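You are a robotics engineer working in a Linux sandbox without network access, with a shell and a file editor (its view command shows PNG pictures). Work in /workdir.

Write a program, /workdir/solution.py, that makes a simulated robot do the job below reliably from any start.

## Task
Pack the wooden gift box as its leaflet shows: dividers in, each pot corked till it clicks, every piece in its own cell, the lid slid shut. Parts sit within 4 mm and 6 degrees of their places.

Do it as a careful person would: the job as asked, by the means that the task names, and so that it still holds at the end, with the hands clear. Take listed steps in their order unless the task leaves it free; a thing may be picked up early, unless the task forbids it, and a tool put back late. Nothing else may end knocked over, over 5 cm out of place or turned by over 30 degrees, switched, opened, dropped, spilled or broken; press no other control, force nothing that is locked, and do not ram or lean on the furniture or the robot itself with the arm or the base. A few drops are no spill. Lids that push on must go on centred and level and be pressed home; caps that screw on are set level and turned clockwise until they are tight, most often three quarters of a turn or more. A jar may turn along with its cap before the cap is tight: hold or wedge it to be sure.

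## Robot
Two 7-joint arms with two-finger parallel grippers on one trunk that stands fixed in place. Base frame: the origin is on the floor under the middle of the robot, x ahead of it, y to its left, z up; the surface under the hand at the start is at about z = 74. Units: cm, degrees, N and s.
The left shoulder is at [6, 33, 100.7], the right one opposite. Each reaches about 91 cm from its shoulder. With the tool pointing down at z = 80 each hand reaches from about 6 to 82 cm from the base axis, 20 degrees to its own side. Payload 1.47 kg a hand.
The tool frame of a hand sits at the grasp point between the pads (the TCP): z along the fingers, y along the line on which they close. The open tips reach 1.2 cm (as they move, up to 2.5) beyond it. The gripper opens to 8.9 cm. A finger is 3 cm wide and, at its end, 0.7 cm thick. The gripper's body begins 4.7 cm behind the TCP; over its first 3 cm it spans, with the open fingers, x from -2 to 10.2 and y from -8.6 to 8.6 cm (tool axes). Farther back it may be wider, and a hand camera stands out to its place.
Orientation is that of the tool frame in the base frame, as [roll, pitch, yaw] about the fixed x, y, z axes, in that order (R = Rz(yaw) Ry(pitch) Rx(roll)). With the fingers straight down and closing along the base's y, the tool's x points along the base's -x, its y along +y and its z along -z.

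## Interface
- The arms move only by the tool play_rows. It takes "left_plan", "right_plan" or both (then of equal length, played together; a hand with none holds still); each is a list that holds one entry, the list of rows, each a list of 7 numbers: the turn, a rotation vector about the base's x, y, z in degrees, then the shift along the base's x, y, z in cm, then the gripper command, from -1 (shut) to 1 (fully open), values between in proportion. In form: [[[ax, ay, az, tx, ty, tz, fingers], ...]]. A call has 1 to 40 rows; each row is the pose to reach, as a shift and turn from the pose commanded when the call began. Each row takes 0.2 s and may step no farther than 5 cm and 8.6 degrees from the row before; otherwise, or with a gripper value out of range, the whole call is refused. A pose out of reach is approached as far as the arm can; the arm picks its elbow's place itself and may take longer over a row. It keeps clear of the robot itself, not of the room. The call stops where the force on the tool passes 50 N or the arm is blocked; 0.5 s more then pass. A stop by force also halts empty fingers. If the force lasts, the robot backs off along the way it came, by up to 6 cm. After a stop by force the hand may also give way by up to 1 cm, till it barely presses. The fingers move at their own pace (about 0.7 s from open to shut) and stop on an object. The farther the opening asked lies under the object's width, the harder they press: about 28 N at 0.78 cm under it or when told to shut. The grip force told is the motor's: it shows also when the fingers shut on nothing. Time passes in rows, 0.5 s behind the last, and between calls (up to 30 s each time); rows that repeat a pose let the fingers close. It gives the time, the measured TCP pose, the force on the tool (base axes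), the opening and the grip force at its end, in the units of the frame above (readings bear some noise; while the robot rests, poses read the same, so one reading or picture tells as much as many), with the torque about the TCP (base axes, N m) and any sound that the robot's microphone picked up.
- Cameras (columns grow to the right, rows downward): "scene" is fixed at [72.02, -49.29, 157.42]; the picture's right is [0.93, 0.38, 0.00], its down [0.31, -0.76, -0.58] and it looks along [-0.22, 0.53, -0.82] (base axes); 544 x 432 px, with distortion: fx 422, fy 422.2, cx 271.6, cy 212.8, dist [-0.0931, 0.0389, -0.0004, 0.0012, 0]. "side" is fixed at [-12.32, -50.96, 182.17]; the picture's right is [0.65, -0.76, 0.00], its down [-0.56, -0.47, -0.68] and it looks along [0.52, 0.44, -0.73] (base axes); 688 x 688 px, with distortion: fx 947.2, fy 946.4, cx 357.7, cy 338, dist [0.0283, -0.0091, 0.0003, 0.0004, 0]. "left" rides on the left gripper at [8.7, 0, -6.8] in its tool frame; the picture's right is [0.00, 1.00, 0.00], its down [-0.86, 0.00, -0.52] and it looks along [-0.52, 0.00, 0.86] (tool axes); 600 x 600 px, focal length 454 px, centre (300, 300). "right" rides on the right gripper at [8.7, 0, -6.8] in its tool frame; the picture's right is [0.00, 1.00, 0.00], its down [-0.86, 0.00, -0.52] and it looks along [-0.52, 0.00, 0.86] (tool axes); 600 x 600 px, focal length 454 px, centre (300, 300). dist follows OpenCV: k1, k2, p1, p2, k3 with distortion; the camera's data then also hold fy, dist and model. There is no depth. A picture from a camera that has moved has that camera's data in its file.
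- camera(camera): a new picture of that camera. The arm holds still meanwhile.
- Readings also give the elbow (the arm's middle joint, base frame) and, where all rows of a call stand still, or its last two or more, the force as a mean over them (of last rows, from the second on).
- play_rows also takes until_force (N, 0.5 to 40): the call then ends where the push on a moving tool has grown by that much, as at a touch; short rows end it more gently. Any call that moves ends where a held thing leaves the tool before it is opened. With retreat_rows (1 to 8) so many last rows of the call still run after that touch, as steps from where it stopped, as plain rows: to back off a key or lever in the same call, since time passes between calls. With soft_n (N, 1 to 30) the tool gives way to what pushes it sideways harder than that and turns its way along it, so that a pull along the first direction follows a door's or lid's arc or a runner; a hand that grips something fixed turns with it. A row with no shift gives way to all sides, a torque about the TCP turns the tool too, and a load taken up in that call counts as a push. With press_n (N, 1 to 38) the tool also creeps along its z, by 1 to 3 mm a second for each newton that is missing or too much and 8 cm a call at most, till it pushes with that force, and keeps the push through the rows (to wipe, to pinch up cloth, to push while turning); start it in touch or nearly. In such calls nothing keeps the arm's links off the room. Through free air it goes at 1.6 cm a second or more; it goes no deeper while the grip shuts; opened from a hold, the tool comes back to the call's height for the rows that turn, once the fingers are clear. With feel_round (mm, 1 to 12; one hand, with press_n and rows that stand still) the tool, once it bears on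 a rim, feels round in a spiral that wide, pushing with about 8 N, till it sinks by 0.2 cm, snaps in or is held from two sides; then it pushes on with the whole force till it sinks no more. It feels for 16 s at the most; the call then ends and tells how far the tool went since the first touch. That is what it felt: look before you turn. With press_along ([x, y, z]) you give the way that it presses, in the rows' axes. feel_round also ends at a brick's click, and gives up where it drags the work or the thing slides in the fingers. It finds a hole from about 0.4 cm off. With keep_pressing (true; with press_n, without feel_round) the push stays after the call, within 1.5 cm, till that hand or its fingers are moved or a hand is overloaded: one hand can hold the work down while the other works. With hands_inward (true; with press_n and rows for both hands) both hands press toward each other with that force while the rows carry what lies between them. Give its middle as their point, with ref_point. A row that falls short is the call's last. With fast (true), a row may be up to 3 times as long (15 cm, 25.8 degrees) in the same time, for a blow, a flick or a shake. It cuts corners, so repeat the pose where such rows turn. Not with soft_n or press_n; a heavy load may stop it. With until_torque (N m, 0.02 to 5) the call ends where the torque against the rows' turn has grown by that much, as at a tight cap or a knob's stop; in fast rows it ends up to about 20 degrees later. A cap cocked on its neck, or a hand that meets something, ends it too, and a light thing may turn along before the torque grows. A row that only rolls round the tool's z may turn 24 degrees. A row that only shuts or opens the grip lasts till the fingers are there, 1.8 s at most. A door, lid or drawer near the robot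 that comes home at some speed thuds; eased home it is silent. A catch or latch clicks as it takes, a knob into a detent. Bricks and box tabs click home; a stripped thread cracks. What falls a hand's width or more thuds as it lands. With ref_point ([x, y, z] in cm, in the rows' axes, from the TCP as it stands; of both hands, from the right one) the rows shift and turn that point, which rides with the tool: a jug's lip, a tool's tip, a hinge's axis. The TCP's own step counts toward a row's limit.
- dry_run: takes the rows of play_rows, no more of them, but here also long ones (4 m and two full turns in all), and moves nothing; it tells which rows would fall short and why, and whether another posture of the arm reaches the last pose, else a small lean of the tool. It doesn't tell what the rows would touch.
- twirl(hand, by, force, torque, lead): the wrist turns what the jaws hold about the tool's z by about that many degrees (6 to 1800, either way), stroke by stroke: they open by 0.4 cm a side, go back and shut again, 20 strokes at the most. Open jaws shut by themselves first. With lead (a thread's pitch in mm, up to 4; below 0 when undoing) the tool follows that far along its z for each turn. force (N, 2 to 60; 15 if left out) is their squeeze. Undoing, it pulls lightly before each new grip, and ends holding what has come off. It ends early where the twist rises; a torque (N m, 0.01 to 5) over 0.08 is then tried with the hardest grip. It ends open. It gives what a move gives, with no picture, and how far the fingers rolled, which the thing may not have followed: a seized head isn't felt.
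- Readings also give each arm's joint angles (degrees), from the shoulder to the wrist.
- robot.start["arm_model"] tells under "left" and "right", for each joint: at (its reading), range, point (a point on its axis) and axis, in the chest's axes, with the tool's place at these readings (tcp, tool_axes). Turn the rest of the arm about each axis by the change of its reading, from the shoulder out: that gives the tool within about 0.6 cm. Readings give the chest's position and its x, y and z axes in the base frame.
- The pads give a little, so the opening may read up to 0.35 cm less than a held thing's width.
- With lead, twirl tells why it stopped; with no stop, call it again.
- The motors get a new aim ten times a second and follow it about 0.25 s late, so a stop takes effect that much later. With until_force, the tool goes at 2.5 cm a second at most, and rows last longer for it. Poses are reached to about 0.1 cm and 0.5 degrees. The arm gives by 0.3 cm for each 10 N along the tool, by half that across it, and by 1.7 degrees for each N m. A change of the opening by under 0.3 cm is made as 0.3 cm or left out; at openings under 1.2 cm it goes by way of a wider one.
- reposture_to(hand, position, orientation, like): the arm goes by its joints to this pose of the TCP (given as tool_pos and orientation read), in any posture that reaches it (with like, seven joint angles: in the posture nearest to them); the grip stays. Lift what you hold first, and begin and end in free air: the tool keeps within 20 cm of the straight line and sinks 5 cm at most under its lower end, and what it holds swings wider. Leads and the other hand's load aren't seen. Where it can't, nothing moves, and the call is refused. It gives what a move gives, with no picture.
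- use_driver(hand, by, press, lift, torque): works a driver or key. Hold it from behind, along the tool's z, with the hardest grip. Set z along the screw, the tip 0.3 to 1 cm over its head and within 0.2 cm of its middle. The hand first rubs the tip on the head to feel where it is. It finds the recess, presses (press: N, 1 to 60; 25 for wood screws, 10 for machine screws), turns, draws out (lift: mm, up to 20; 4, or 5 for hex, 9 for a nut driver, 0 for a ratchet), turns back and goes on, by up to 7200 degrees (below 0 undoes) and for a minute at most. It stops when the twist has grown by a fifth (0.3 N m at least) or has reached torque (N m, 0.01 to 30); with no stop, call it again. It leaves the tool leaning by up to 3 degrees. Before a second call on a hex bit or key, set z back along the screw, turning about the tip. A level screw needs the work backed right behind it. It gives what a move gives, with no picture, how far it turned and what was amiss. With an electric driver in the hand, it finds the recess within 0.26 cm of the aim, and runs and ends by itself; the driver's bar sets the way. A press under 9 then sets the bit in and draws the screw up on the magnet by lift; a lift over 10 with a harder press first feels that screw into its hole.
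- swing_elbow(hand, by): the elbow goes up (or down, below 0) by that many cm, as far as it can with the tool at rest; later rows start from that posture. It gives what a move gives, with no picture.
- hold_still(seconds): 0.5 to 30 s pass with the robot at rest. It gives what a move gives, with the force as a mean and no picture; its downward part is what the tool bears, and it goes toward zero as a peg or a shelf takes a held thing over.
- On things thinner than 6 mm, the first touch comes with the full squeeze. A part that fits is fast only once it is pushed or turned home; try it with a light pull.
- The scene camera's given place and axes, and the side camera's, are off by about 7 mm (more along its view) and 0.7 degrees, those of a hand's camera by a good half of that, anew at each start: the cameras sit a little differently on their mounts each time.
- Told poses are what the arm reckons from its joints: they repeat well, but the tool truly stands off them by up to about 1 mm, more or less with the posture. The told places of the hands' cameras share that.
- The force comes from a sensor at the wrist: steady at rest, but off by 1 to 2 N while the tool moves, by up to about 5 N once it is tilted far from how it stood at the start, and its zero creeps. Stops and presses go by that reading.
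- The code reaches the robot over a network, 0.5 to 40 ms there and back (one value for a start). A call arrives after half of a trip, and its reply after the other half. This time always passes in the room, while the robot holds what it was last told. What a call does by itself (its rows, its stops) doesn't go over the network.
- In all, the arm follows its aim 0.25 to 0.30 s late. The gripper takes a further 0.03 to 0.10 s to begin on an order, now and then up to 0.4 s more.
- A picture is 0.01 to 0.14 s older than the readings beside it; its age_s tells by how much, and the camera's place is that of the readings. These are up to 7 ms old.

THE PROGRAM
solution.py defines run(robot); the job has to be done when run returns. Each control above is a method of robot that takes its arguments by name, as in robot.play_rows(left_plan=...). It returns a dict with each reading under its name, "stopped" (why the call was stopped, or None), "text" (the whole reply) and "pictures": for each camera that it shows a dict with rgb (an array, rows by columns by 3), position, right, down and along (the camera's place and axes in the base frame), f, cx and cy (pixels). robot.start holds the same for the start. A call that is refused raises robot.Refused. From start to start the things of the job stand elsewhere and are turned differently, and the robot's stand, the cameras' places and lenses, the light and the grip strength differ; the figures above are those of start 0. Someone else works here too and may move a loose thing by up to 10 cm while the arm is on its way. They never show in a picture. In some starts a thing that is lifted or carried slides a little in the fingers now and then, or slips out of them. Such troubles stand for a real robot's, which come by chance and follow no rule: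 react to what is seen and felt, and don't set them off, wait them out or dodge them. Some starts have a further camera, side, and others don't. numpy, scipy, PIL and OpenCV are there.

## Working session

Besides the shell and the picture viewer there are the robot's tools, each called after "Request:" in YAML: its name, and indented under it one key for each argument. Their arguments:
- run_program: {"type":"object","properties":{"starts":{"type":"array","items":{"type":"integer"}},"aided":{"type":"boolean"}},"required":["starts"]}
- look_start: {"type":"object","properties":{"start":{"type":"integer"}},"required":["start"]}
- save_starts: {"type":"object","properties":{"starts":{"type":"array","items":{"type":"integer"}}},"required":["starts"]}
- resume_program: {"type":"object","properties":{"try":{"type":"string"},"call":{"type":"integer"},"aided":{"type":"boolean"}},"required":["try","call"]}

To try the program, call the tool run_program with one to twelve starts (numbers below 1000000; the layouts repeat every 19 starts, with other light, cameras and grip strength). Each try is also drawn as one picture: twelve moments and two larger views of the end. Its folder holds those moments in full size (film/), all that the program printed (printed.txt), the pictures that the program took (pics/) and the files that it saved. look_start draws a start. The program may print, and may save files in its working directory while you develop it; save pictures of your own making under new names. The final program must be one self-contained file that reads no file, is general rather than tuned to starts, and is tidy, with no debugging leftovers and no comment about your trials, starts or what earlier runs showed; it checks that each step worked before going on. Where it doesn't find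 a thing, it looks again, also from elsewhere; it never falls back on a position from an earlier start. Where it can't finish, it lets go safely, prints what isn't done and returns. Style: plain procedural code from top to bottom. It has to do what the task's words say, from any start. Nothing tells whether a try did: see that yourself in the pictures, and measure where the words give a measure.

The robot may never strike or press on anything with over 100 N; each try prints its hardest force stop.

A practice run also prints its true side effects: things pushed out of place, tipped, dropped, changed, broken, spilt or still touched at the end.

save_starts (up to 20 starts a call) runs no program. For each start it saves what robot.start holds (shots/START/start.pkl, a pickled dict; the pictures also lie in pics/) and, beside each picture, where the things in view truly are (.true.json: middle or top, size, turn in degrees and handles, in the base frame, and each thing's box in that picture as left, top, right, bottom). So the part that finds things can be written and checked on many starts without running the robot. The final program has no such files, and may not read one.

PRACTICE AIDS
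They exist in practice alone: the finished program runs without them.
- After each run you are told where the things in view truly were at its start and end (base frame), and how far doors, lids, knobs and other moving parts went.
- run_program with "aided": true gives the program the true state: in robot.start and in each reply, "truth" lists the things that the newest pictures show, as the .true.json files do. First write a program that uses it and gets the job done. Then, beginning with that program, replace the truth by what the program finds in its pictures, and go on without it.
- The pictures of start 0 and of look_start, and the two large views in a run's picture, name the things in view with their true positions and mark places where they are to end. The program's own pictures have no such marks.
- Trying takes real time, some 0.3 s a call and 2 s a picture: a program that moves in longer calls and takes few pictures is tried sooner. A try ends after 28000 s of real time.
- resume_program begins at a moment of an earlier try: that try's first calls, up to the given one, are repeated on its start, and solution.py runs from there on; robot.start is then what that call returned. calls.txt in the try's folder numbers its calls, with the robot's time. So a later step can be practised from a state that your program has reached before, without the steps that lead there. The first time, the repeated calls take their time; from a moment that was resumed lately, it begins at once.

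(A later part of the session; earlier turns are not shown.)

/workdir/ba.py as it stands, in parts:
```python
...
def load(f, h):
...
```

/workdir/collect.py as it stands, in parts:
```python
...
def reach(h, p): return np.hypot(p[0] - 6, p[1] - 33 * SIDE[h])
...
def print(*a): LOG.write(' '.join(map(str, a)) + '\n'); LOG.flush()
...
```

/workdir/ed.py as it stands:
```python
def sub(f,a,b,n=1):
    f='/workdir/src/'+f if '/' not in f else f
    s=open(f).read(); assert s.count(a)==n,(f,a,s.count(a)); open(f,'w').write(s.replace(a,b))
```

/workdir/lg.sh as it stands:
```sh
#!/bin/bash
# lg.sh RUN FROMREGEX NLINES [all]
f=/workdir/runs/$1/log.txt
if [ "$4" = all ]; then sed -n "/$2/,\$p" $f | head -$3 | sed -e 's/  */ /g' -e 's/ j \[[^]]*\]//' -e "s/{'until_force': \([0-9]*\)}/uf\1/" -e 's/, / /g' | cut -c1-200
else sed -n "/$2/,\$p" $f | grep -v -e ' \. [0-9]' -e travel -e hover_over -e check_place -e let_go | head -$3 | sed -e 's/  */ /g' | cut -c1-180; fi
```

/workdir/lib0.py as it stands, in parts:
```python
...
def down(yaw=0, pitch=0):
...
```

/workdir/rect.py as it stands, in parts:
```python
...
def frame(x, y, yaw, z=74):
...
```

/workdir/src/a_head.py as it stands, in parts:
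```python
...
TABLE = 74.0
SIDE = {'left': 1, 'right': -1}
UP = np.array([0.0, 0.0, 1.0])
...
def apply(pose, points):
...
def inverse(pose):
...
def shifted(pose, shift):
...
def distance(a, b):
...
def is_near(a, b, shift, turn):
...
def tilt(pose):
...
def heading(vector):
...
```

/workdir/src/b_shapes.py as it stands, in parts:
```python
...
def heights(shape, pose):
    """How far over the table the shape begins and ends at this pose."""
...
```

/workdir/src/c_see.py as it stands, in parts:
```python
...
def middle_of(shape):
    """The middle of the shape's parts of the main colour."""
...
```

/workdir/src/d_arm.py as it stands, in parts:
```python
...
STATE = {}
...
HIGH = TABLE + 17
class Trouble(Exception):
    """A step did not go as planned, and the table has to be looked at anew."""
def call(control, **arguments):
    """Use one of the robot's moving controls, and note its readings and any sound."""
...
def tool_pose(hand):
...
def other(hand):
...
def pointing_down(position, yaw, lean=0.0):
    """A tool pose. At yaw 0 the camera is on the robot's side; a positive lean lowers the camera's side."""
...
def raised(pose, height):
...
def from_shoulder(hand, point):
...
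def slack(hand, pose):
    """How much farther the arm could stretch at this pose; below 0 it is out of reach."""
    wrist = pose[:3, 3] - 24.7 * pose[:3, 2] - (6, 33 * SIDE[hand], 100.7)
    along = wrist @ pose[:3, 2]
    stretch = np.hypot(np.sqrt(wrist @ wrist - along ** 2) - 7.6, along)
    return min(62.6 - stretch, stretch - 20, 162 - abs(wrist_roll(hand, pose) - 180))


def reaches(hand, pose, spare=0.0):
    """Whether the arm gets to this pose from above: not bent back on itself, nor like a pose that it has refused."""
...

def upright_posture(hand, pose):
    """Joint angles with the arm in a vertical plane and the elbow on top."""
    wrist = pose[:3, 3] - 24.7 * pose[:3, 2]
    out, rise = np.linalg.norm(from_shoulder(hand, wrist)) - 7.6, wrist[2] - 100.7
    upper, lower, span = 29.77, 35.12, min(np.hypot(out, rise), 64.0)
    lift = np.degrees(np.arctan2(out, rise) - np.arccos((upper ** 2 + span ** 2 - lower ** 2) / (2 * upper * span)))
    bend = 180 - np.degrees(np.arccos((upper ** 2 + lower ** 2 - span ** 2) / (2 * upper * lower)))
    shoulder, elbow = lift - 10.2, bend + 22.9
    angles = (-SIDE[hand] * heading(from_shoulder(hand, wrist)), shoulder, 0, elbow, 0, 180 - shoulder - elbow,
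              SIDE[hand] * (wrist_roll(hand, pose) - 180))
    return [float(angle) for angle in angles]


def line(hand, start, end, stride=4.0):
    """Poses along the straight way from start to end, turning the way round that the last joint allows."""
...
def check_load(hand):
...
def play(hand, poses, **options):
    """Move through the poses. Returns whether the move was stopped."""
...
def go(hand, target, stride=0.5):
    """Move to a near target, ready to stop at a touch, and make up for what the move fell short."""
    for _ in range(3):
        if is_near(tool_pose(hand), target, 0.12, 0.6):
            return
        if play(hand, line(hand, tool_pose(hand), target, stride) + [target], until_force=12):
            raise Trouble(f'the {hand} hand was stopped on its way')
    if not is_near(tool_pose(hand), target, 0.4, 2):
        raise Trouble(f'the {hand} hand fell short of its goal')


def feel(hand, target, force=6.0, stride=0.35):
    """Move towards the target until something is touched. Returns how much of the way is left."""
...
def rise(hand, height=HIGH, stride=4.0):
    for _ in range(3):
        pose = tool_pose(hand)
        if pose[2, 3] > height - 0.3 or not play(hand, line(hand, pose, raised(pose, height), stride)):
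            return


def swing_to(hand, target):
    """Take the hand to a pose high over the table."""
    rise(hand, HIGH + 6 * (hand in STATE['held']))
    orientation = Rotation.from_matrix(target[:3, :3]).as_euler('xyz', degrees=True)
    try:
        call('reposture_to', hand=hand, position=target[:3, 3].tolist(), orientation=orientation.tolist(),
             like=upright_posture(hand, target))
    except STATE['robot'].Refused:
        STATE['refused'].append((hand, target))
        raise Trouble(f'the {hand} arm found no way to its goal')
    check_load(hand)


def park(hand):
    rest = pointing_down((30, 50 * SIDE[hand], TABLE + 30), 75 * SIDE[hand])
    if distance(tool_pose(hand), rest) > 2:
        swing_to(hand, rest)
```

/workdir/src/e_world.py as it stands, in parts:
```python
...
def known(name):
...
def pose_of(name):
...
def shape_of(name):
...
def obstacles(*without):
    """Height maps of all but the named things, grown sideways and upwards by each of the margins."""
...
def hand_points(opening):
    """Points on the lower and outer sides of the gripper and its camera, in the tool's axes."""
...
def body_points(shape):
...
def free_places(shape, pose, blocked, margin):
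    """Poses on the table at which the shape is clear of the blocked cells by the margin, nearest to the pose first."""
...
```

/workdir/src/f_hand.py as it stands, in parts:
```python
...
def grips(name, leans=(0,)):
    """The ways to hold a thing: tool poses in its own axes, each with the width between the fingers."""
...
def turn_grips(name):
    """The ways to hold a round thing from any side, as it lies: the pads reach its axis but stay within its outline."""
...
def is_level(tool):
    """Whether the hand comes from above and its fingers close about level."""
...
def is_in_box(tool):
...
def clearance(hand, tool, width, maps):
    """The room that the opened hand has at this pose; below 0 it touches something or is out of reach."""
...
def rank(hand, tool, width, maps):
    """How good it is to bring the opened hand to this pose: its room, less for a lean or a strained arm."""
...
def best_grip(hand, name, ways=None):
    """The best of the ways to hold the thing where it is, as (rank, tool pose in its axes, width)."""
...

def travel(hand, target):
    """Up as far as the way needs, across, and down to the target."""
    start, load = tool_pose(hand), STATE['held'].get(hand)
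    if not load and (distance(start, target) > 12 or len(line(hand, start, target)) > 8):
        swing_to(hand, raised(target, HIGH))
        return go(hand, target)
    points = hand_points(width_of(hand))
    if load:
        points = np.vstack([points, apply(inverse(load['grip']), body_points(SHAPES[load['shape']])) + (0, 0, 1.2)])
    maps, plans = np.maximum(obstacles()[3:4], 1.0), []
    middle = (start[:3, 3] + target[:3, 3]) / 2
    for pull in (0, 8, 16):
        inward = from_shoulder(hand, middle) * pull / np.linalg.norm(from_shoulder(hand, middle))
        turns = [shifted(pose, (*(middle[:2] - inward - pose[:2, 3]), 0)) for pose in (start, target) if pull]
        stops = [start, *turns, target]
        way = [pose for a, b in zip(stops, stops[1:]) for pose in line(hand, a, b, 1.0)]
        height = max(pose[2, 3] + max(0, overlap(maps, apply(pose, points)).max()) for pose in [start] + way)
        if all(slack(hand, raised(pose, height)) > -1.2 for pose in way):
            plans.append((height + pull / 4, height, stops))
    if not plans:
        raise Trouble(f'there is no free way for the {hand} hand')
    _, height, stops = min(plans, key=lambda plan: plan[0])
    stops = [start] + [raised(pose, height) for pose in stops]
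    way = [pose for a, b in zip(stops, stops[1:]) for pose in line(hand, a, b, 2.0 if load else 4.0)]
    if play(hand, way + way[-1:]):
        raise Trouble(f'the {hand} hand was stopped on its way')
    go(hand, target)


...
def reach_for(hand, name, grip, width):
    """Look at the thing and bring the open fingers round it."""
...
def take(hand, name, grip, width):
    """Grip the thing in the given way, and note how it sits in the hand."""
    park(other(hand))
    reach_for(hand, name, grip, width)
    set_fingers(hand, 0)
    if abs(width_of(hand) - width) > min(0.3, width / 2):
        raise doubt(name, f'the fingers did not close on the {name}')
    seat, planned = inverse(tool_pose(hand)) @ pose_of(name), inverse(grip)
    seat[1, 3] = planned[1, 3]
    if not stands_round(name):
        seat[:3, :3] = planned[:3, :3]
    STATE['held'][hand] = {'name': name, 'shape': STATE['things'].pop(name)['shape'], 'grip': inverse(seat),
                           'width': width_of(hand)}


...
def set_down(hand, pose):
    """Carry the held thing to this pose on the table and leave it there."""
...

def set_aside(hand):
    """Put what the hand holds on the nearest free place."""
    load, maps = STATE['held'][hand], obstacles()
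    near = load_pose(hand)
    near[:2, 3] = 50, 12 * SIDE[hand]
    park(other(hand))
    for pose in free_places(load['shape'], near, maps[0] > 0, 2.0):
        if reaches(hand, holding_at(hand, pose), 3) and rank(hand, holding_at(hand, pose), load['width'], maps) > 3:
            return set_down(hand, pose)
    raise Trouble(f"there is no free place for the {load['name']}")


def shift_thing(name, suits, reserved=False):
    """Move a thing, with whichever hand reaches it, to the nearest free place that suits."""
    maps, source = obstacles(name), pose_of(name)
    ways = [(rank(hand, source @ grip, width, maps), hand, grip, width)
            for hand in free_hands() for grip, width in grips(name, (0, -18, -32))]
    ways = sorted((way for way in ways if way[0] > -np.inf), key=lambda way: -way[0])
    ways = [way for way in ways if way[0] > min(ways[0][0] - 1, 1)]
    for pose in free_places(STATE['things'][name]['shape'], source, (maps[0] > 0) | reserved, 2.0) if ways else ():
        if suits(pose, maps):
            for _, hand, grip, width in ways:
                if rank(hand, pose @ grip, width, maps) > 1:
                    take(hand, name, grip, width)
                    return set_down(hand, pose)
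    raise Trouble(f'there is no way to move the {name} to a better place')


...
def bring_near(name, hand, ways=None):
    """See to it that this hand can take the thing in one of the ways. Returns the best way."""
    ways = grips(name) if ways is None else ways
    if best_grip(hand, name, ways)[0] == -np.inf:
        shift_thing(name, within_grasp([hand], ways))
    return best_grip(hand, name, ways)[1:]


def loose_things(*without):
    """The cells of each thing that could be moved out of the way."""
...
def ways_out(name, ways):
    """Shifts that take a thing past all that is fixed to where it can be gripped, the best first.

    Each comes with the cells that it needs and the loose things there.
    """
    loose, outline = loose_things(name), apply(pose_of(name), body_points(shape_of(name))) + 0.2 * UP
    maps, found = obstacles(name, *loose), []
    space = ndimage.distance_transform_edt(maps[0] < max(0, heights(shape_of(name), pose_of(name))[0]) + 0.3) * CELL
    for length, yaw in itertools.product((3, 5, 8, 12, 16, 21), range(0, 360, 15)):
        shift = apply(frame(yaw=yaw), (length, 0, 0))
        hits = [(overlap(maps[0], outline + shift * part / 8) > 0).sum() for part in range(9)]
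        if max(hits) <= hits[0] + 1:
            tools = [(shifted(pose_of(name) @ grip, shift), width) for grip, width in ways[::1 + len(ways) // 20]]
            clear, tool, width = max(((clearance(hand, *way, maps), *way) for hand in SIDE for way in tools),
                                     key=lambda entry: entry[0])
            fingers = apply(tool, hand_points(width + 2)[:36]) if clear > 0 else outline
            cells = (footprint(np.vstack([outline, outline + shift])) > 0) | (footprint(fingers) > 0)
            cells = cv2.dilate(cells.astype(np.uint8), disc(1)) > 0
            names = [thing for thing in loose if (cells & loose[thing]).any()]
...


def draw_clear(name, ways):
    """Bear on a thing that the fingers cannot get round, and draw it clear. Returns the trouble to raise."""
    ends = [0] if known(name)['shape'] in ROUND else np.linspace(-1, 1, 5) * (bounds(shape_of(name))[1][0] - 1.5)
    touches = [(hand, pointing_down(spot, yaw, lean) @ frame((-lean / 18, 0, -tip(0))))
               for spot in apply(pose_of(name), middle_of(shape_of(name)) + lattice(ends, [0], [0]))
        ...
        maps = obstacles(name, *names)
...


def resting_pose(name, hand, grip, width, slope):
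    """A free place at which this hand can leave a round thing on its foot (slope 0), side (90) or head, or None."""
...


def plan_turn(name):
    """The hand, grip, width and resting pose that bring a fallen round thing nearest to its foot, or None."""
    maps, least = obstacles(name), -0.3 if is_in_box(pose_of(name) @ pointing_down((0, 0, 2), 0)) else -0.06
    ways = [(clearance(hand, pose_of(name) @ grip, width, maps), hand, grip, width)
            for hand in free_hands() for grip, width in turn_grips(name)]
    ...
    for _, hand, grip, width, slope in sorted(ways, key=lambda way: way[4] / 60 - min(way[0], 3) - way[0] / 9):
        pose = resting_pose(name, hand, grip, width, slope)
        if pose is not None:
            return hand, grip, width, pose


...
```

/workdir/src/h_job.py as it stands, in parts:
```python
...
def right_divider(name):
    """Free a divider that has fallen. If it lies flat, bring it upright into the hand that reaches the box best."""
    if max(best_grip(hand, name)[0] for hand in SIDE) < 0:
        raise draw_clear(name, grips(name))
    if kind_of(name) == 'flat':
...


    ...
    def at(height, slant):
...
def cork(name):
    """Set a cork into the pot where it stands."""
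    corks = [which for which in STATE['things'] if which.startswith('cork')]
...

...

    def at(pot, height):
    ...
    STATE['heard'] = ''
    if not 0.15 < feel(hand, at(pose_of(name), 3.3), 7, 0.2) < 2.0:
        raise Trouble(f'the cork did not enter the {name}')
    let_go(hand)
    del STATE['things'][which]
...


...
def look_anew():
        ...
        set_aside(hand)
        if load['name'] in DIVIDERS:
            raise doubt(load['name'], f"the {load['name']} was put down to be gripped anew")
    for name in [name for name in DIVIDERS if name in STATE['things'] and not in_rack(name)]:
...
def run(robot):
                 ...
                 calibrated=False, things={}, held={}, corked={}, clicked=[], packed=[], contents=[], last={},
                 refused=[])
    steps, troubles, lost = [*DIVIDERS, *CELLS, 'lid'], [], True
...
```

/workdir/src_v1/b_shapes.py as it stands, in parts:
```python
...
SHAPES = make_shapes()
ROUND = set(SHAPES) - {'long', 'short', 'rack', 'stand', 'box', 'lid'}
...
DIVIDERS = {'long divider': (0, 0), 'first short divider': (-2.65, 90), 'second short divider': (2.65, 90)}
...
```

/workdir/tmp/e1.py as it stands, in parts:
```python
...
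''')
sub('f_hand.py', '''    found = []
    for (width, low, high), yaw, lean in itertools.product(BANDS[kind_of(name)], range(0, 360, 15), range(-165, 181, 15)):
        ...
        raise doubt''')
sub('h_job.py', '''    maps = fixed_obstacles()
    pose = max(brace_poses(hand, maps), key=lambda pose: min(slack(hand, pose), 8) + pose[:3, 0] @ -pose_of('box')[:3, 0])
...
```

```bash
cd /workdir && ./lg.sh 023_start321 'cork 3 slipped' 75 all | cut -c1-190 | grep -v 'play . 1 ' | tail -48; cat > /tmp/a.py <<'E'
exec(open('/workdir/dev.py').read())
STATE.update(pickle.load(open('/workdir/runs/023_start320/s061.pkl','rb')))
for h in SIDE:
    print(h, best_grip(h,'cork 4')[0], best_grip(h,'cork 4',grips('cork 4',(0,-18,-32)))[0], best_grip(h,'cork 4',grips('cork 4',(18,32)))[0],best_grip(h,'cork 4',turn_grips('cork 4'))[0])
print(apply(inverse(pose_of('box')),pose_of('cork 4')[:3,3]))
E
python3 /tmp/a.py
```

```text
 415.6 . 240 repo r [40.97 -31.98 107.00 y-180.0 t31.0] w 8.88 F [1.3 -0.6 0.4] M [0.08 0.2 0.08] 
 416.3 pic 55 right
 418.4 . 243 repo r [61.01 -31.01 106.95 y-180.0 t31.1] w 8.88 F [1.1 -0.9 0.7] M [0.11 0.19 0.1] 
 419.1 pic 56 right
 421.1 . 246 repo r [61.03 -7.01 106.94 y-180.0 t31.1] w 8.88 F [1.4 -0.7 0.8] M [0.1 0.22 0.09] 
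 421.9 pic 57 right
 423.4 . 249 repo r [40.97 -7.96 106.99 y-180.0 t31.1] w 8.88 F [1.3 -0.9 0.3] M [0.11 0.18 0.09] 
 424.2 pic 58 right
 424.2 find box (55.5 13.3 82) 0.93 (55.5 13.3 82) 0.93
 424.2 find lid (57.8 -10.2 -121) 0.89 (58.6 -8.8 59) 0.71
 424.2 note_tumbled cork 3 .
 430.3 . 252 repo r [36.91 -4.15 91.05 y73.0 t0.2] w 8.88 F [0.5 -0.8 0.5] M [0.11 0.08 0.01] 
 431.0 pic 59 right
 433.4 . 255 repo r [36.93 -4.15 91.04 y-206.8 t0.2] w 8.88 F [0.6 -0.7 0.1] M [0.09 0.1 0.0] 
 434.1 pic 60 right
 436.5 . 258 repo r [36.92 -4.15 91.03 y-127.1 t0.2] w 8.88 F [0.6 -0.5 0.3] M [0.06 0.1 0.0] 
 437.3 pic 61 right
 439.8 . 261 repo r [36.92 -4.15 91.02 y-37.1 t0.2] w 8.88 F [0.4 -1.1 0.1] M [0.15 0.06 0.01] 
 440.6 pic 62 right
 440.6 TUMBLED at [38.4 -2.8 74.8] score 0.79 tilt 180 c [38.35 -2.87 75.08]
 440.6 THINGS stand:57,30,0.0,t0 box:56,13,0.0,t0 lid:58,-10,0.0,t0 red pot:44,34,0.0,t0 green pot:67,25,0.0,t0 burner:43,-24,0.0,t0 match holder:35,-6,0.0,t0 yellow pot:42,17,0.0,t0 purple 
 440.6 resting_pose cork 3 left [-0.45 -0.79 -0.87 y60.0 t15.0] 2.74 0 -> None
 440.6 resting_pose cork 3 left [-0.17 -0.29 -0.58 y60.0 t0.0] 2.74 0 -> None
 440.6 resting_pose cork 3 left [-0.67 -1.17 -0.98 y60.0 t30.0] 2.74 0 -> None
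 440.6 resting_pose cork 3 right [-0.24 -0.88 -0.87 y75.0 t15.0] 2.74 0 -> None
 440.6 resting_pose cork 3 right [-0.35 -1.30 -0.98 y75.0 t30.0] 2.74 0 -> None
 440.6 resting_pose cork 3 left [-0.81 -1.40 -0.89 y60.0 t45.0] 2.74 0 -> None
 440.6 resting_pose cork 3 right [-0.09 -0.32 -0.58 y75.0 t0.0] 2.74 0 -> None
 440.6 resting_pose cork 3 left [0.45 0.79 -0.87 y60.0 t15.0] 2.74 0 -> None
 440.6 resting_pose cork 3 left [0.95 0.95 -0.98 y45.0 t30.0] 2.74 0 -> None
 440.6 resting_pose cork 3 right [1.17 0.67 -0.98 y30.0 t30.0] 2.74 0 -> None
 440.6 resting_pose cork 3 left [-0.45 -0.79 -0.87 y60.0 t15.0] 2.74 90 -> None
 440.6 resting_pose cork 3 left [-0.17 -0.29 -0.58 y60.0 t0.0] 2.74 90 -> None
 440.6 resting_pose cork 3 left [-0.67 -1.17 -0.98 y60.0 t30.0] 2.74 90 -> None
 440.6 resting_pose cork 3 right [-0.24 -0.88 -0.87 y75.0 t15.0] 2.74 90 -> None
 440.6 resting_pose cork 3 right [-0.35 -1.30 -0.98 y75.0 t30.0] 2.74 90 -> None
 440.6 resting_pose cork 3 right [-1.57 -0.42 -0.89 y15.0 t45.0] 2.74 0 -> None
 440.6 resting_pose cork 3 right [-0.88 -0.24 -0.87 y-165.0 t15.0] 2.74 0 -> None
 440.6 resting_pose cork 3 left [-1.65 -0.44 -0.62 y15.0 t60.0] 2.74 0 -> None
 440.6 resting_pose cork 3 right [0.44 -1.65 -0.62 y-255.0 t60.0] 2.74 0 -> None
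 440.6 resting_pose cork 3 left [-0.81 -1.40 -0.89 y60.0 t45.0] 2.74 90 -> None
 440.6 resting_pose cork 3 right [-0.09 -0.32 -0.58 y75.0 t0.0] 2.74 90 -> None
 440.6 resting_pose cork 3 left [0.45 0.79 -0.87 y60.0 t15.0] 2.74 90 -> None
 440.6 resting_pose cork 3 left [0.95 0.95 -0.98 y45.0 t30.0] 2.74 90 -> [33.84 -14.68 75.40 y-168.4 t90.0]
 440.6 take left cork 3 [0.95 0.95 -0.98 y45.0 t30.0] 2.74
 447.6 . 264 repo r [29.88 -50.02 103.96 y-75.1 t0.1] w 8.88 F [0.5 -0.7 0.2] M [0.09 0.08 0.01] 
 448.8 travel left [36.37 -5.47 80.38 y52.7 t30.0]
 452.3 . 266 repo l [36.41 -5.37 90.95 y52.9 t29.9] w 4.75 F [-0.6 0.0 -0.4] M [0.03 -0.08 -0.03] 
left -0.08278388278388278 0.49433841012788377 -0.033699633699633705 0.6628205128205124
right -0.08131868131868132 0.49433841012788377 0.4853048088151115 0.6628205128205124
[ 4.25 -7.86  0.  ]
```

```bash
cd /workdir && ./lg.sh 023_start321 '440.6 *take left' 22 all | cut -c1-220; grep -n "29[0-9]\b" runs/023_start321/calls.txt | head -0; sed -n 270,285p runs/023_start321/calls.txt | cut -c1-250
```

```text
 440.6 take left cork 3 [0.95 0.95 -0.98 y45.0 t30.0] 2.74
 447.6 . 264 repo r [29.88 -50.02 103.96 y-75.1 t0.1] w 8.88 F [0.5 -0.7 0.2] M [0.09 0.08 0.01] 
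 448.8 . 265 play l 1 [30.00 49.97 104.00 y75.1 t0.2] w 4.75 F [0.0 0.5 -0.1] M [-0.07 0.01 0.01] 
 448.8 travel left [36.37 -5.47 80.38 y52.7 t30.0]
 452.3 . 266 repo l [36.41 -5.37 90.95 y52.9 t29.9] w 4.75 F [-0.6 0.0 -0.4] M [0.03 -0.08 -0.03] 
 458.3 . 267 play l 23 uf12 [36.34 -5.51 80.45 y52.4 t29.9] w 4.75 F [-0.7 0.1 -0.2] M [0.0 -0.08 -0.04] 
 460.4 . 268 play l 8 {'until_force': 6.0} [37.54 -3.98 77.02 y53.0 t30.0] w 4.75 F [-0.6 -0.1 -0.2] M [0.02 -0.07 -0.03] 
 460.4 feel left [37.54 -3.94 77.06 y52.7 t30.0] -> -0.02
 461.6 . 269 play l 1 [37.53 -4.00 77.04 y53.0 t30.0] w 2.75 F [-0.7 -0.1 -0.2] M [0.03 -0.09 -0.04] 
 461.6 set_down left [33.84 -14.68 75.40 y-168.4 t90.0]
 461.6 travel left [32.90 -14.87 79.00 y-168.5 t60.0]
 467.1 . 270 play l 24 [34.88 -10.28 86.19 y-227.3 t21.5] w 2.75 F [0.3 0.4 0.3] M [-0.04 0.06 -0.02] 
 470.4 . 271 play l 15 [33.10 -14.38 86.11 y-174.7 t55.8] w 2.75 F [-0.7 -0.5 -0.1] M [0.03 -0.06 0.04] 
 472.4 . 272 play l 16 uf12 [33.05 -14.47 84.75 y-173.6 t56.3] w 2.75 F [-0.9 -0.7 0.1] M [0.05 -0.04 0.06] 
 473.2 . 273 play l 13 uf12 [33.06 -14.46 84.77 y-173.7 t56.2] w 2.75 F [-0.8 -0.6 0.2] M [0.05 -0.03 0.06] 
 473.9 . 274 play l 13 uf12 [33.05 -14.47 84.77 y-173.7 t56.2] w 2.75 F [-0.8 -0.6 0.2] M [0.04 -0.03 0.06] 
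 473.9 TROUBLE the left hand fell short of its goal
 473.9 look_anew
 474.7 . 275 play l 5 [33.05 -14.47 84.77 y-173.6 t56.3] w 2.75 F [-1.0 -0.6 0.1] M [0.05 -0.05 0.05] 
 474.7 survey
 475.4 . 276 play l 4 [33.05 -14.47 84.77 y-173.7 t56.2] w 2.75 F [-1.0 -0.5 0.2] M [0.04 -0.04 0.04] 
 481.1 . 277 repo l [41.02 32.00 107.04 y-180.0 t31.2] w 2.75 F [-0.3 0.1 0.1] M [-0.01 -0.03 -0.01] 
270 467.1 s play_rows
271 470.4 s play_rows
272 472.4 s play_rows
273 473.2 s play_rows
274 473.9 s play_rows
275 474.7 s play_rows
276 475.4 s play_rows
277 481.1 s reposture_to
278 481.9 s play_rows
279 481.9 s camera
280 484.0 s reposture_to
281 484.8 s play_rows
282 484.8 s camera
283 486.7 s reposture_to
284 487.5 s play_rows
285 487.5 s camera
```

```bash
cd /workdir && for r in 313 314 322 317; do echo == $r; cat runs/023_start$r/printed.txt; done; grep -n -B6 -A2 TROUBLE runs/023_start322/log.txt | sed -e 's/  */ /g' | cut -c1-200 | head -30; grep -i refus runs/023_start313/calls.txt | cut -c1-400 | head -3
```

```text
== 313
Looking again: the first short divider slipped out of the fingers.
Looking again: the first short divider had to be drawn clear.
Looking again: the first short divider had to be drawn clear.
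Looking again: the left arm found no way to its goal.
The box is packed and shut.
VERDICT ok worst 0.15
== 314
Looking again: the left arm found no way to its goal.
The box is packed and shut.
VERDICT ok worst 0.11
== 322
Looking again: the right arm found no way to its goal.
The box is packed and shut.
VERDICT ok worst 0.15
== 317
Looking again: the cork does not sit in the green pot.
The box is packed and shut.
VERDICT ok worst 0.17
430- 415.1 . 241 play r 8 {'press_n': 20} [44.63 21.97 82.38 y-190.2 t0.5] w 0.0 F [-3.6, -6.1, 20.9] M [-0.23, 0.23, -0.01] j [15, -13, 72] 
431- 417.3 . 242 play r 8 {'press_n': 30} [44.70 22.03 82.30 y-190.2 t0.8] w 0.0 F [-4.8, -8.7, 29.5] M [-0.32, 0.34, 0.01] j [15, -13, 72] HEARD snap
432- 418.4 . 243 play r 3 [44.48 21.76 82.31 y-190.2 t0.1] w 0.0 F [0.4, -0.1, 0.2] M [0.02, 0.08, -0.01] j [15, -13, 72] 
433- 418.4 fit_piece red pot
434- 418.4 take left red pot [-0.00 -0.00 6.98 y90.0 t0.0] 2.74
435- 419.6 . 244 play r 3 [44.39 21.72 90.97 y-190.2 t0.1] w 0.0 F [0.5, 0.2, -0.2] M [-0.03, 0.07, -0.02] j [15, -11, 70] 
436: 419.6 TROUBLE the right arm found no way to its goal
437- 419.6 look_anew
438- 419.6 survey
```

```bash
cd /workdir && ./lg.sh 023_start317 'cork green pot' 42 all | cut -c1-170 | tail -28
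```

```text
 393.0 pic 41 right
 393.0 fit ['cork'] ([64.83 -21.72 74.00 y0.0 t0.0] 0.76) moved [ 0. 0.02 -0.03 0. ] err [0.03 0.18 0.04] 87.0
 393.0 check_place . cork 3 0.80 0.30 -> 0.04
 394.3 . 216 play r 1 [64.84 -21.68 77.07 y-239.9 t0.3] w 2.76 F [0.4 0.6 0.1] M [-0.09 0.06 0.0] 
 394.3 hover_over right green pot . 0.35
 394.3 travel right [45.08 15.50 84.07 y-190.0 t0.3]
 399.6 . 217 play r 24 [47.70 10.44 86.60 y-196.6 t0.0] w 2.76 F [0.4 0.4 0.0] M [-0.07 0.06 0.01] 
 401.0 . 218 play r 4 [45.03 15.54 86.66 y-189.8 t0.4] w 2.76 F [0.2 0.4 0.1] M [-0.06 0.02 0.0] 
 402.9 . 219 play r 7 uf12 [45.15 15.48 84.08 y-189.8 t0.3] w 2.76 F [0.7 0.5 0.3] M [-0.08 0.09 0.01] 
 402.9 pic 42 right
 402.9 HELD cork [-0.26 0.21 0.05] tilt 2 yaw -87.1
 402.9 fit ['green pot'] ([45.01 15.63 74.00 y0.0 t0.0] 0.66) moved [ 0. -0.11 0.15 0. ] err [-0.09 0.13 0. ] 154.0
 402.9 check_place . green pot -> 0.19
 404.0 . 221 play r 2 uf12 [44.95 15.66 84.12 y-190.3 t0.5] w 2.76 F [0.3 0.6 -0.2] M [-0.1 0.03 0.0] 
 407.9 . 222 play r 19 uf7 [44.97 15.71 81.51 y-190.3 t0.5] w 2.76 F [0.3 0.5 0.0] M [-0.08 0.04 0.01] stopped in row 17 (right hand): the force on the tool change 
 407.9 feel right [44.98 15.66 80.37 y-190.0 t0.3] 7 0.20 -> 1.14
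 407.9 let_go right
 408.8 . 223 play r 1 [44.96 15.71 81.50 y-190.3 t0.5] w 4.32 F [0.4 0.6 0.2] M [-0.11 0.05 0.01] 
 410.2 . 224 play r 4 [44.98 15.67 87.00 y-190.3 t0.3] w 4.32 F [0.2 0.3 -0.2] M [-0.05 0.01 0.0] 
 410.2 press_cork green pot
 411.4 . 225 play r 1 [44.97 15.71 87.01 y-190.3 t0.3] w 0.0 F [0.4 0.7 0.1] M [-0.11 0.05 0.01] 
 411.4 hover_over right green pot . 0.30
 411.4 travel right [45.01 15.63 86.42 y-190.0 t0.0]
 412.5 . 226 play r 3 [45.08 15.65 87.02 y-189.8 t0.5] w 0.0 F [0.2 0.5 0.2] M [-0.08 0.02 0.0] 
 413.7 . 227 play r 3 uf12 [44.95 15.59 86.45 y-189.8 t0.3] w 0.0 F [0.4 0.6 0.1] M [-0.09 0.06 0.01] 
 413.7 pic 43 right
 413.7 fit ['green corked'] ([45.25 15.49 74.00 y0.0 t0.0] 0.61) moved [ 0. 0.24 -0.14 0. ] err [ 0.15 -0.01 0.7 ] 154.0
 413.7 check_place . green pot -> 0.28
```

```bash
cd /workdir && grep -h " 7 0.20 -> " runs/02[0-3]_*/log.txt runs/018_*/log.txt | awk '{print $NF}' | sort -n | awk '{printf "%.1f\n",$1}' | uniq -c; grep -h "HELD cork" runs/02[23]_*/log.txt | sed -e 's/.*\[//' -e 's/\].*//' | awk '{printf "%.1f\n", sqrt($1*$1)}' | sort -n | uniq -c;  ./lg.sh 023_start317 '413.7 *check_place' 40 | cut -c1-170
```

```text
    116 0.5
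     39 0.6
      2 0.8
      2 0.9
      2 1.1
     56 0.0
     58 0.1
      6 0.2
      1 0.3
      7 0.4
     10 0.5
      3 0.7
      9 0.8
      1 1.0
      3 1.1
 418.3 feel right [45.25 15.49 81.82 y-190.0 t0.0] 5 0.25 -> 1.26
 418.3 TROUBLE the cork does not sit in the green pot
 418.3 look_anew
 421.0 survey
 430.1 pic 44 left
 433.0 pic 45 left
 435.8 pic 46 left
 438.2 pic 47 left
 447.1 pic 48 right
 449.8 pic 49 right
 452.6 pic 50 right
 454.8 pic 51 right
 454.8 find box (58.1 -5.8 -101) 0.93 (58.1 -5.8 -101) 0.93
 454.8 find lid (70.1 -34.7 0) 0.91 (68.5 -34.7 -180) 0.74
 454.8 note_tumbled cork 3 .
 466.8 pic 52 left
 469.9 pic 53 left
 473.0 pic 54 left
 476.3 pic 55 left
 476.3 TUMBLED at [45.6 15.2 79.6] score 0.86 tilt 33 c [45.35 15.36 78.97] true cork 33 err [ 0.05 0.06 -0.03]
 476.3 THINGS stand:66,11,0.0,t0 box:58,-6,0.0,t0 lid:70,-35,0.0,t0 red pot:48,6,0.0,t0 green pot:45,15,0.0,t0 burner:45,-7,0.0,t0 match holder:48,-19,0.0,t0 yellow pot:5
 476.3 resting_pose cork 3 right [-1.35 0.00 3.08 y-180.0 t30.0] 2.74 0 -> [52.80 12.80 74.00 y-25.6 t0.0]
 476.3 take right cork 3 [-1.35 0.00 3.08 y-180.0 t30.0] 2.74
 497.6 feel right [45.32 15.38 81.41 y-215.6 t2.8] -> -0.02
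 498.8 set_down right [52.80 12.80 74.00 y-25.6 t0.0]
 507.8 feel right [51.62 13.37 76.78 y-205.6 t30.0] 5 0.20 -> 0.38
 510.0 note_tumbled cork 3 .
 519.2 pic 56 left
 522.3 pic 57 left
 525.4 pic 58 left
 528.8 pic 59 left
 528.8 TUMBLED at [52.8 12.8 75.39] score 0.94 tilt 2 c [52.8 12.72 75.02] true cork 0 err [0. 0.02 0.02]
 528.8 cork green pot
 528.8 take left cork 3 [-0.00 -0.00 3.13 y60.0 t0.0] 2.74
 540.9 pic 60 left
 540.9 fit ['cork'] ([52.76 12.74 74.00 y-233.3 t0.0] 0.89) moved [ 0. -0.04 0.01 0. ] err [-0.04 0.04 0.04] 153.7
 543.1 feel left [52.76 12.74 77.13 y-173.3 t0.0] -> 0.01
 543.1 pic 61 left
 543.1 fit ['cork'] ([52.78 12.75 74.00 y-233.3 t0.0] 0.68) moved [0. 0.02 0.01 0. ] err [-0.02 0.05 0.04] 153.7
 549.1 pic 62 left
```

```bash
cd /workdir && cp -r src tmp/src_b && cat > /tmp/e.py <<'E'
exec(open('/workdir/ed.py').read())
sub('d_arm.py', '''"""How much farther the arm could stretch at this pose; below 0 it is out of reach."""''',
 '''"""How far the arm is from its limits and the wrist from the trunk at this pose; below 0 it is out of reach."""''')
sub('d_arm.py', "return min(62.6 - stretch, stretch - 20, 162", "return min(62.6 - stretch, stretch - 20, wrist[0] - 14, 162")
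sub('d_arm.py', '''def upright_posture(''', '''def unreached(hand, target):
    """Remember a pose that the arm did not get to. Returns the trouble to raise."""
    STATE['refused'].append((hand, raised(target, HIGH)))
    return Trouble(f'the {hand} arm found no way to its goal')


def upright_posture(''')
sub('d_arm.py', '''    if not is_near(tool_pose(hand), target, 0.4, 2):
''', '''    if distance(tool_pose(hand), target) > 1:
        raise unreached(hand, target)
    if not is_near(tool_pose(hand), target, 0.4, 2):
''')
sub('d_arm.py', '''        if pose[2, 3] > height - 0.3 or not play(hand, line(hand, pose, raised(pose, height), stride)):
            return
''', '''        if pose[2, 3] < height - 0.3:
            play(hand, line(hand, pose, raised(pose, height), stride))
''')
s = open('/workdir/src/d_arm.py').read()
a, b = s.index('def swing_to'), s.index('def park')
s = s[:a] + '''def swing(hand, target):
    """Move by the joints to the target. Returns whether the arm found a way."""
    orientation = Rotation.from_matrix(target[:3, :3]).as_euler('xyz', degrees=True)
    try:
        call('reposture_to', hand=hand, position=target[:3, 3].tolist(), orientation=orientation.tolist(),
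             like=upright_posture(hand, target))
    except STATE['robot'].Refused:
        return False
    check_load(hand)
    return True


def swing_to(hand, target):
    """Take the hand to a pose high over the table, if need be by way of the middle of its own side."""
    rise(hand, HIGH + 6 * (hand in STATE['held']))
    halfway = pointing_down((50, 18 * SIDE[hand], TABLE + 28), 180)
    if not (swing(hand, target) or swing(hand, halfway) and swing(hand, target)):
        raise unreached(hand, target)


''' + s[b:]
open('/workdir/src/d_arm.py', 'w').write(s)

sub('f_hand.py', '''def travel(hand, target):''', '''def least_room(name):
    """The room that the hand needs at a thing: it may graze in the box, and needs a margin once it has missed."""
    if is_in_box(pose_of(name) @ pointing_down((0, 0, 2), 0)):
        return -0.3
    return 1.2 if name == STATE['missed'] else -0.06


def open_grips(name):
    """The ways in which a free hand gets at the thing, leaning or not, as (rank, hand, grip, width), the best first."""
    maps, pose, least = obstacles(name), pose_of(name), least_room(name)
    ways = [(rank(hand, pose @ grip, width, maps), hand, grip, width)
            for hand in free_hands() for grip, width in grips(name, (0, -18, -32))
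            if clearance(hand, pose @ grip, width, maps) > least]
    return sorted(ways, key=lambda way: -way[0])


def travel(hand, target):''')
sub('f_hand.py', '''    park(other(hand))
    reach_for(hand, name, grip, width)
''', '''    park(other(hand))
    STATE['missed'] = name
    reach_for(hand, name, grip, width)
''')
sub('f_hand.py', '''    seat, planned = inverse(tool_pose(hand))''', '''    STATE['missed'] = None
    seat, planned = inverse(tool_pose(hand))''')
sub('f_hand.py', '''    maps, source = obstacles(name), pose_of(name)
    ways = [(rank(hand, source @ grip, width, maps), hand, grip, width)
            for hand in free_hands() for grip, width in grips(name, (0, -18, -32))]
    ways = sorted((way for way in ways if way[0] > -np.inf), key=lambda way: -way[0])
    ways = [way for way in ways if way[0] > min(ways[0][0] - 1, 1)]
    for pose in free_places(STATE['things'][name]['shape'], source, (maps[0] > 0) | reserved, 2.0) if ways else ():
''', '''    maps, ways = obstacles(name), open_grips(name)
    if not ways:
        raise draw_clear(name, grips(name))
    ways = [way for way in ways if way[0] > min(ways[0][0] - 1, 1)]
    for pose in free_places(known(name)['shape'], pose_of(name), (maps[0] > 0) | reserved, 2.0):
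''')
sub('f_hand.py', "    if best_grip(hand, name, ways)[0] == -np.inf:", "    if best_grip(hand, name, ways)[0] < max(0, least_room(name)):")
sub('f_hand.py', '''    loose, outline = loose_things(name), apply(pose_of(name), body_points(shape_of(name))) + 0.2 * UP
''', '''    loose = {thing: cells for thing, cells in loose_things(name).items() if open_grips(thing)}
    outline = apply(pose_of(name), body_points(shape_of(name))) + 0.2 * UP
''')
sub('f_hand.py', '''Returns the trouble to raise."""
    ends = [0] if''', '''Returns the trouble to raise."""
    STATE['missed'] = None
    ends = [0] if''')
sub('f_hand.py', "    maps, least = obstacles(name), -0.3 if is_in_box(pose_of(name) @ pointing_down((0, 0, 2), 0)) else -0.06\n",
 "    maps, least = obstacles(name), least_room(name)\n")
sub('h_job.py', "for hand in SIDE) < 0:\n        raise draw_clear", "for hand in SIDE) < max(0, least_room(name)):\n        raise draw_clear")
sub('h_job.py', "refused=[])", "refused=[], missed=None)")

# resting_pose serves set_aside as well
s = open('/workdir/src/f_hand.py').read()
a, b = s.index('def resting_pose'), s.index('def plan_turn')
s = s[:a] + s[b:]
s = s.replace('def set_aside(hand):', '''def resting_pose(shape, near, maps, hand, grip, width, slope):
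    """A free place at which this hand can leave a round thing on its foot (slope 0), side (90) or head, or None."""
    spin = (90 if slope == 90 and grip[2, 0] < 0 else 270) - heading(grip[:3, 1])
    rest = frame(pitch=slope) @ frame(-middle_of(SHAPES[shape]), spin)
    rest = shifted(rest, -(heights(SHAPES[shape], rest)[0] + TABLE) * UP)
    if not is_level(rest @ grip) or apply(rest @ grip, hand_points(width))[:, 2].min() < 0.1:
        return None
    next_grip = [pointing_down((reach, 0, 3.1), 180, 30) for reach in (0.5, 3.5) if slope]
    places = list(free_places(shape, near, maps[0] > 0, 2.5))[:400]
    for least, place, turn in itertools.product((3, 1), places, (0, 35, -35, 70, -70)):
        place = frame(place[:3, 3], heading(from_shoulder(hand, place[:3, 3])) + turn)
        tools = [place @ tool for tool in (rest @ grip, *next_grip)]
        if all(reaches(hand, tool, 3) and clearance(hand, tool, width, maps) > least for tool in tools):
            return place @ rest


def set_aside(hand):''')
open('/workdir/src/f_hand.py', 'w').write(s)
sub('f_hand.py', '''"""Put what the hand holds on the nearest free place."""''',
 '''"""Put what the hand holds on the nearest free place. A round thing that it cannot stand there is laid down."""''')
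sub('f_hand.py', '''    raise Trouble(f"there is no free place for''', '''    for slope in (0, 90, 180) if load['shape'] in ROUND else ():
        pose = resting_pose(load['shape'], near, maps, hand, load['grip'], load['width'], slope)
        if pose is not None:
            return set_down(hand, pose)
    raise Trouble(f"there is no free place for''')
sub('f_hand.py', '''        pose = resting_pose(name, hand, grip, width, slope)
''', '''        near = (pose_of(name) + frame((46, 20 * SIDE[hand], TABLE))) / 2
        pose = resting_pose(known(name)['shape'], near, maps, hand, grip, width, slope)
''')
sub('h_job.py', "        if load['name'] in DIVIDERS:\n", "        if load['name'] in DIVIDERS or tilt(pose_of(load['name'])) > 1:\n")
sub('h_job.py', '''    if not 0.15 < feel(hand, at(pose_of(name), 3.3), 7, 0.2) < 2.0:
        raise Trouble(f'the cork did not enter the {name}')
''', '''    early = feel(hand, at(pose_of(name), 3.3), 7, 0.2)
    if not 0.15 < early < 2.0:
        raise Trouble(f'the cork did not enter the {name}')
    if early > 0.75:
        play(hand, [tool_pose(hand)] * 4, press_n=10, feel_round=5)
''')
sub('h_job.py', '''"""Set a cork into the pot where it stands."""''', '''"""Set a cork into the pot where it stands, feeling round for the mouth if it meets the rim."""''')
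E
python3 /tmp/e.py && python3 build.py && awk 'length>120' src/[a-w]*.py
cat tmp/inject.py mk.sh; grep -n "cork red pot" -B3 runs/023_start317/log.txt | cut -c1-120;  grep -n "cork red pot" -A9 runs/023_start317/log.txt | cut -c1-120; ls runs/023_start317/s*.pkl runs/023_start321/s*.pkl
```

```text
2114 lines

# ======== injected drops (dev only)
import random
_INJ = {'kinds': KINDS, 'p': P_DROP, 'done': [], 'rows': None}
_take = take
def take(hand, name, grip, width):
    _take(hand, name, grip, width)
    _INJ.setdefault('rng', random.Random(str(STATE['robot'].start['right_tool_pos']) + str(STATE['robot'].start['left_tool_pos']) + SEED + str(STATE['lens']['left']['table'])))
    rng = _INJ['rng']; kind = STATE['held'][hand]['shape'].split()[-1]
    _INJ['rows'] = None
    if kind in _INJ['kinds'] and _INJ['done'].count(name) < 1 and rng.random() < (0.85 if kind == 'lid' else _INJ['p']):
        _INJ['rows'] = rng.randint(*ROWS); _INJ['name'] = name
_play = play
def play(hand, poses, **options):
    if _INJ['rows'] is not None and hand in STATE['held']:
        if len(poses) <= _INJ['rows'] or len(poses) > 24 and _INJ['rows'] >= 20:
            _INJ['rows'] -= min(len(poses), _INJ['rows'])
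        else:
            k, _INJ['rows'] = _INJ['rows'], None; _INJ['done'].append(_INJ['name']); base = tool_pose(hand)
            g = 2 * (STATE['held'][hand]['width'] + 1.0) / OPEN - 1
            rows = [[*map(float, step_between(base, p)), float(g if k <= i < k + 5 else -1)] for i, p in enumerate((poses + poses[-1:] * 10)[:k + 10])]
            _log('INJECT', _INJ['name'], 'row', k, _s(poses[k] @ inverse(STATE['held'][hand]['grip'])))
            r = call('play_rows', **{hand + '_plan': [rows]})
            _play(hand, [tool_pose(hand)] * 3)
            return True
    return _play(hand, poses, **options)
#!/bin/bash
# mk.sh "kinds" p rowmin rowmax seed  -> dev build with injected drops
echo "KINDS='$1'.split(); P_DROP=$2; ROWS=($3,$4); SEED='$5'" > /workdir/tmp/inj_cfg.py
cd /workdir && python3 build.py tmp/inj_cfg.py tmp/inject.py $6
308- 331.6   . 182 play l 1 {'until_force': 10} [57.59 -8.43 80.39 y-191.1 t0.6] w 0.0 F [-2.4, 1.6, 8.0] M [0.13, 0.09,
309- 331.6   feel left [57.52 -8.42 79.87 y-191.1 t0.4] 10 0.25 -> 0.52
310- 333.0   . 183 play l 4  [57.47 -8.44 84.95 y-191.1 t0.5] w 0.0 F [-0.2, -0.4, -0.3] M [0.07, -0.03, 0.01] j [10, -8
311: 333.0 cork red pot
--
341- 365.3   let_go right
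342- 366.3     . 199 play r 1  [47.51 5.47 80.99 y-210.1 t0.1] w 4.32 F [0.3, 0.3, 0.4] M [-0.06, 0.04, 0.01] j [12, -8,
343- 367.6     . 200 play r 4  [47.48 5.52 86.50 y-210.1 t0.1] w 4.37 F [0.3, 0.5, 0.0] M [-0.07, 0.02, 0.0] j [12, -6, 
344: 367.6 press_cork red pot
311: 333.0 cork red pot
312- 333.0   take right cork 1 [0.00 -0.00 3.13 y-240.0 t0.0] 2.74
313- 334.1     . 184 play l 2  [57.47 -8.42 90.89 y-191.1 t0.4] w 0.0 F [0.1, -0.4, -0.8] M [0.07, 0.0, 0.01] j [11, -8,
314- 338.1     . 185 repo l   [29.97 49.95 103.97 y75.1 t0.2] w 0.0 F [-0.2, -0.4, -0.2] M [0.07, -0.03, 0.01] j [-2, -2
315- 338.9     . 186 play r 1  [30.01 -50.02 103.95 y-75.1 t0.2] w 4.76 F [0.7, 0.4, 0.2] M [-0.07, 0.1, 0.01] j [-2, -1
316- 338.9     hover_over right cork 1 .
317- 338.9       travel right [54.40 -20.80 80.71 y-240.0 t0.0]
318- 343.8         . 187 repo r   [54.43 -20.75 90.97 y-240.1 t0.2] w 4.76 F [0.4, 0.3, 0.0] M [-0.06, 0.04, 0.01] j [1,
319- 348.7         . 188 play r 22 {'until_force': 12} [54.33 -20.85 80.77 y-240.0 t0.1] w 4.76 F [0.3, 0.4, 0.4] M [-0.
320- 348.7       pic 36 right
--
344: 367.6 press_cork red pot
345- 368.8   . 201 play r 1  [47.49 5.53 86.50 y-210.1 t0.1] w 0.0 F [0.2, 0.5, 0.1] M [-0.08, 0.01, 0.0] j [12, -6, 77]
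346- 368.8   hover_over right red pot . 0.30
347- 368.8     travel right [47.50 5.54 86.42 y-210.0 t0.0]
348- 370.0       . 202 play r 3  [47.48 5.53 86.50 y-210.1 t0.1] w 0.0 F [0.1, 0.5, 0.3] M [-0.07, 0.0, 0.0] j [12, -6, 
349- 370.0     pic 39 right
350- 370.0     fit ['red corked'] ([47.46 5.55 74.00 y0.0 t0.0] 0.90) moved [ 0.   -0.04  0.01  0.  ] err [-0.04  0.15  
351- 370.0     check_place . red pot -> 0.04
352- 374.2   . 204 play r 19 {'until_force': 5} [47.53 5.55 82.43 y-209.6 t0.1] w 0.0 F [0.2, 0.3, 0.6] M [-0.07, 0.03, 
353- 374.2   feel right [47.46 5.55 81.82 y-210.0 t0.0] 5 0.25 -> 0.61
runs/023_start317/s016.pkl
runs/023_start317/s055.pkl
runs/023_start321/s016.pkl
runs/023_start321/s034.pkl
runs/023_start321/s062.pkl
runs/023_start321/s102.pkl
runs/023_start321/s138.pkl
runs/023_start321/s178.pkl
runs/023_start321/s190.pkl
```

```bash
cd /workdir && cat > tmp/res.py <<'E'

# resume from a pickled state: RESUMES = {time: (v/s pkl, s pkl for clutter)}
_orig_look = look_anew
def look_anew():
    if not _N.get('loaded'):
        _N['loaded'] = 1; robot = STATE['robot']
        RES = ['/workdir/runs/' + p for p in RESUMES[min(RESUMES, key=lambda t: abs(t - robot.start['time']))]]
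        STATE.update(pickle.load(open(RES[1], 'rb'))); st = pickle.load(open(RES[0], 'rb')); STATE.update(st.get('state', st))
        STATE.update(robot=robot, reply=robot.start); STATE.setdefault('refused', [])
        _N['run'] = RES[0]
    _orig_look()
_offs = [(0.35, 0), (0, 0.35), (-0.45, 0), (0.3, -0.3)]
_take2 = take
def take(hand, name, grip, width):
    _take2(hand, name, grip, width)
    if '317' in _N['run'] and name.startswith('cork') and _offs:
        STATE['held'][hand]['grip'] = STATE['held'][hand]['grip'] @ frame((*_offs.pop(0), 0))
_fit_piece = fit_piece
def fit_piece(name):
    if STOP_AT_PIECES: raise SystemError('corks done')
    _fit_piece(name)
E
cat > tmp/res_cfg.py <<'E'
STOP_AT_PIECES = True
RESUMES = {526.4: ('023_start320/s061.pkl',) * 2, 473.9: ('023_start321/v063.pkl', '023_start321/s062.pkl'), 440.6: ('023_start321/s062.pkl',) * 2, 333.0: ('023_start317/v036.pkl', '023_start317/s016.pkl')}
E
python3 build.py tmp/res_cfg.py tmp/res.py; grep " 526.4 s" runs/023_start320/calls.txt; grep " 440.6 s" runs/023_start321/calls.txt
```

```text
2137 lines
295 526.4 s play_rows
296 526.4 s camera
262 440.6 s play_rows
263 440.6 s camera
```

Request:
resume_program:
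  try: "023_start320"
  call: 296
  aided: true

```text
start 320: the program ran to its end; ended at 638 s after 67 calls; force stops 0; side effects: none; picture: runs/024_start320/film.png
truly, at the start (base frame, cm): gift box middle [65.0, 4.4, 77.7], turned -127.0 degrees; long divider middle [66.5, 24.1, 76.1], turned 0.0 degrees; short divider middle [66.5, 20.5, 76.1], turned 0.0 degrees; short divider middle [66.5, 16.9, 76.1], turned 0.0 degrees; red pot middle [49.7, 14.1, 76.2], turned -107.0 degrees; green pot middle [53.3, 26.4, 76.2], turned -62.0 degrees; purple pot middle [43.3, 29.6, 76.2], turned -130.0 degrees; yellow pot middle [50.1, 0.1, 76.2], turned 47.0 degrees; brass burner middle [52.4, -11.3, 76.8], turned -80.0 degrees; match holder middle [52.0, -22.7, 76.8], turned -11.0 degrees; sliding lid middle [70.6, -26.6, 75.0], turned 149.0 degrees; cork middle [51.2, -34.6, 75.0], turned 19.0 degrees; cork middle [41.6, -8.4, 75.0], turned -170.0 degrees; cork middle [49.3, 7.1, 75.0], turned -141.0 degrees; cork middle [45.0, -15.2, 75.0], turned -160.0 degrees; sandal packet middle [53.5, 35.5, 75.1], turned -87.0 degrees
truly, at the end (base frame, cm): gift box middle [60.1, 0.1, 77.7], turned -127.0 degrees; long divider middle [60.1, 0.1, 76.3], turned -127.0 degrees; short divider middle [61.7, 2.2, 76.3], turned -37.0 degrees; short divider middle [58.5, -2.0, 76.3], turned -37.0 degrees; red pot middle [49.7, 14.0, 76.2], turned -107.0 degrees; green pot middle [53.4, 26.3, 76.2], turned -61.0 degrees; purple pot middle [43.4, 29.6, 76.2], turned -130.0 degrees; yellow pot middle [59.3, -17.5, 76.2], turned 47.0 degrees; brass burner middle [52.4, -11.3, 76.8], turned -80.0 degrees; match holder middle [52.0, -22.7, 76.8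], turned -11.0 degrees; sliding lid middle [70.6, -26.6, 75.0], turned 149.0 degrees; cork middle [43.4, 29.6, 78.8], turned 130.0 degrees; cork middle [53.4, 26.3, 78.8], turned 140.0 degrees; cork middle [49.7, 14.0, 78.8], turned 19.0 degrees; cork middle [59.3, -17.5, 78.8], turned 150.0 degrees; sandal packet middle [53.5, 35.5, 75.1], turned -87.0 degrees
truly, parts that move: mailer right front ear turns from 90 (shut) to 0 (open) degrees: -0 at the start, -0 to -0 on the way, -0 at the end
Traceback (most recent call last):
  File "solution.py", line 2091, in run
    try: _run(robot)
         ~~~~^^^^^^^
  File "solution.py", line 1996, in run
    next_step()
    ~~~~~~~~~^^
  File "solution.py", line 1981, in next_step
    fit_piece(pieces[0])
    ~~~~~~~~~^^^^^^^^^^^
  File "solution.py", line 2136, in fit_piece
    if STOP_AT_PIECES: raise SystemError('corks done')
                       ^^^^^^^^^^^^^^^^^^^^^^^^^^^^^^^
SystemError: corks done

VERDICT BAD sliding lid [14.8  24.45 -6.65] tilt 0; brass burner [13.74  3.36 -0.6 ] tilt 0; match holder [23.08  4.6  -0.6 ] tilt 0 (11) worst 34.10
```

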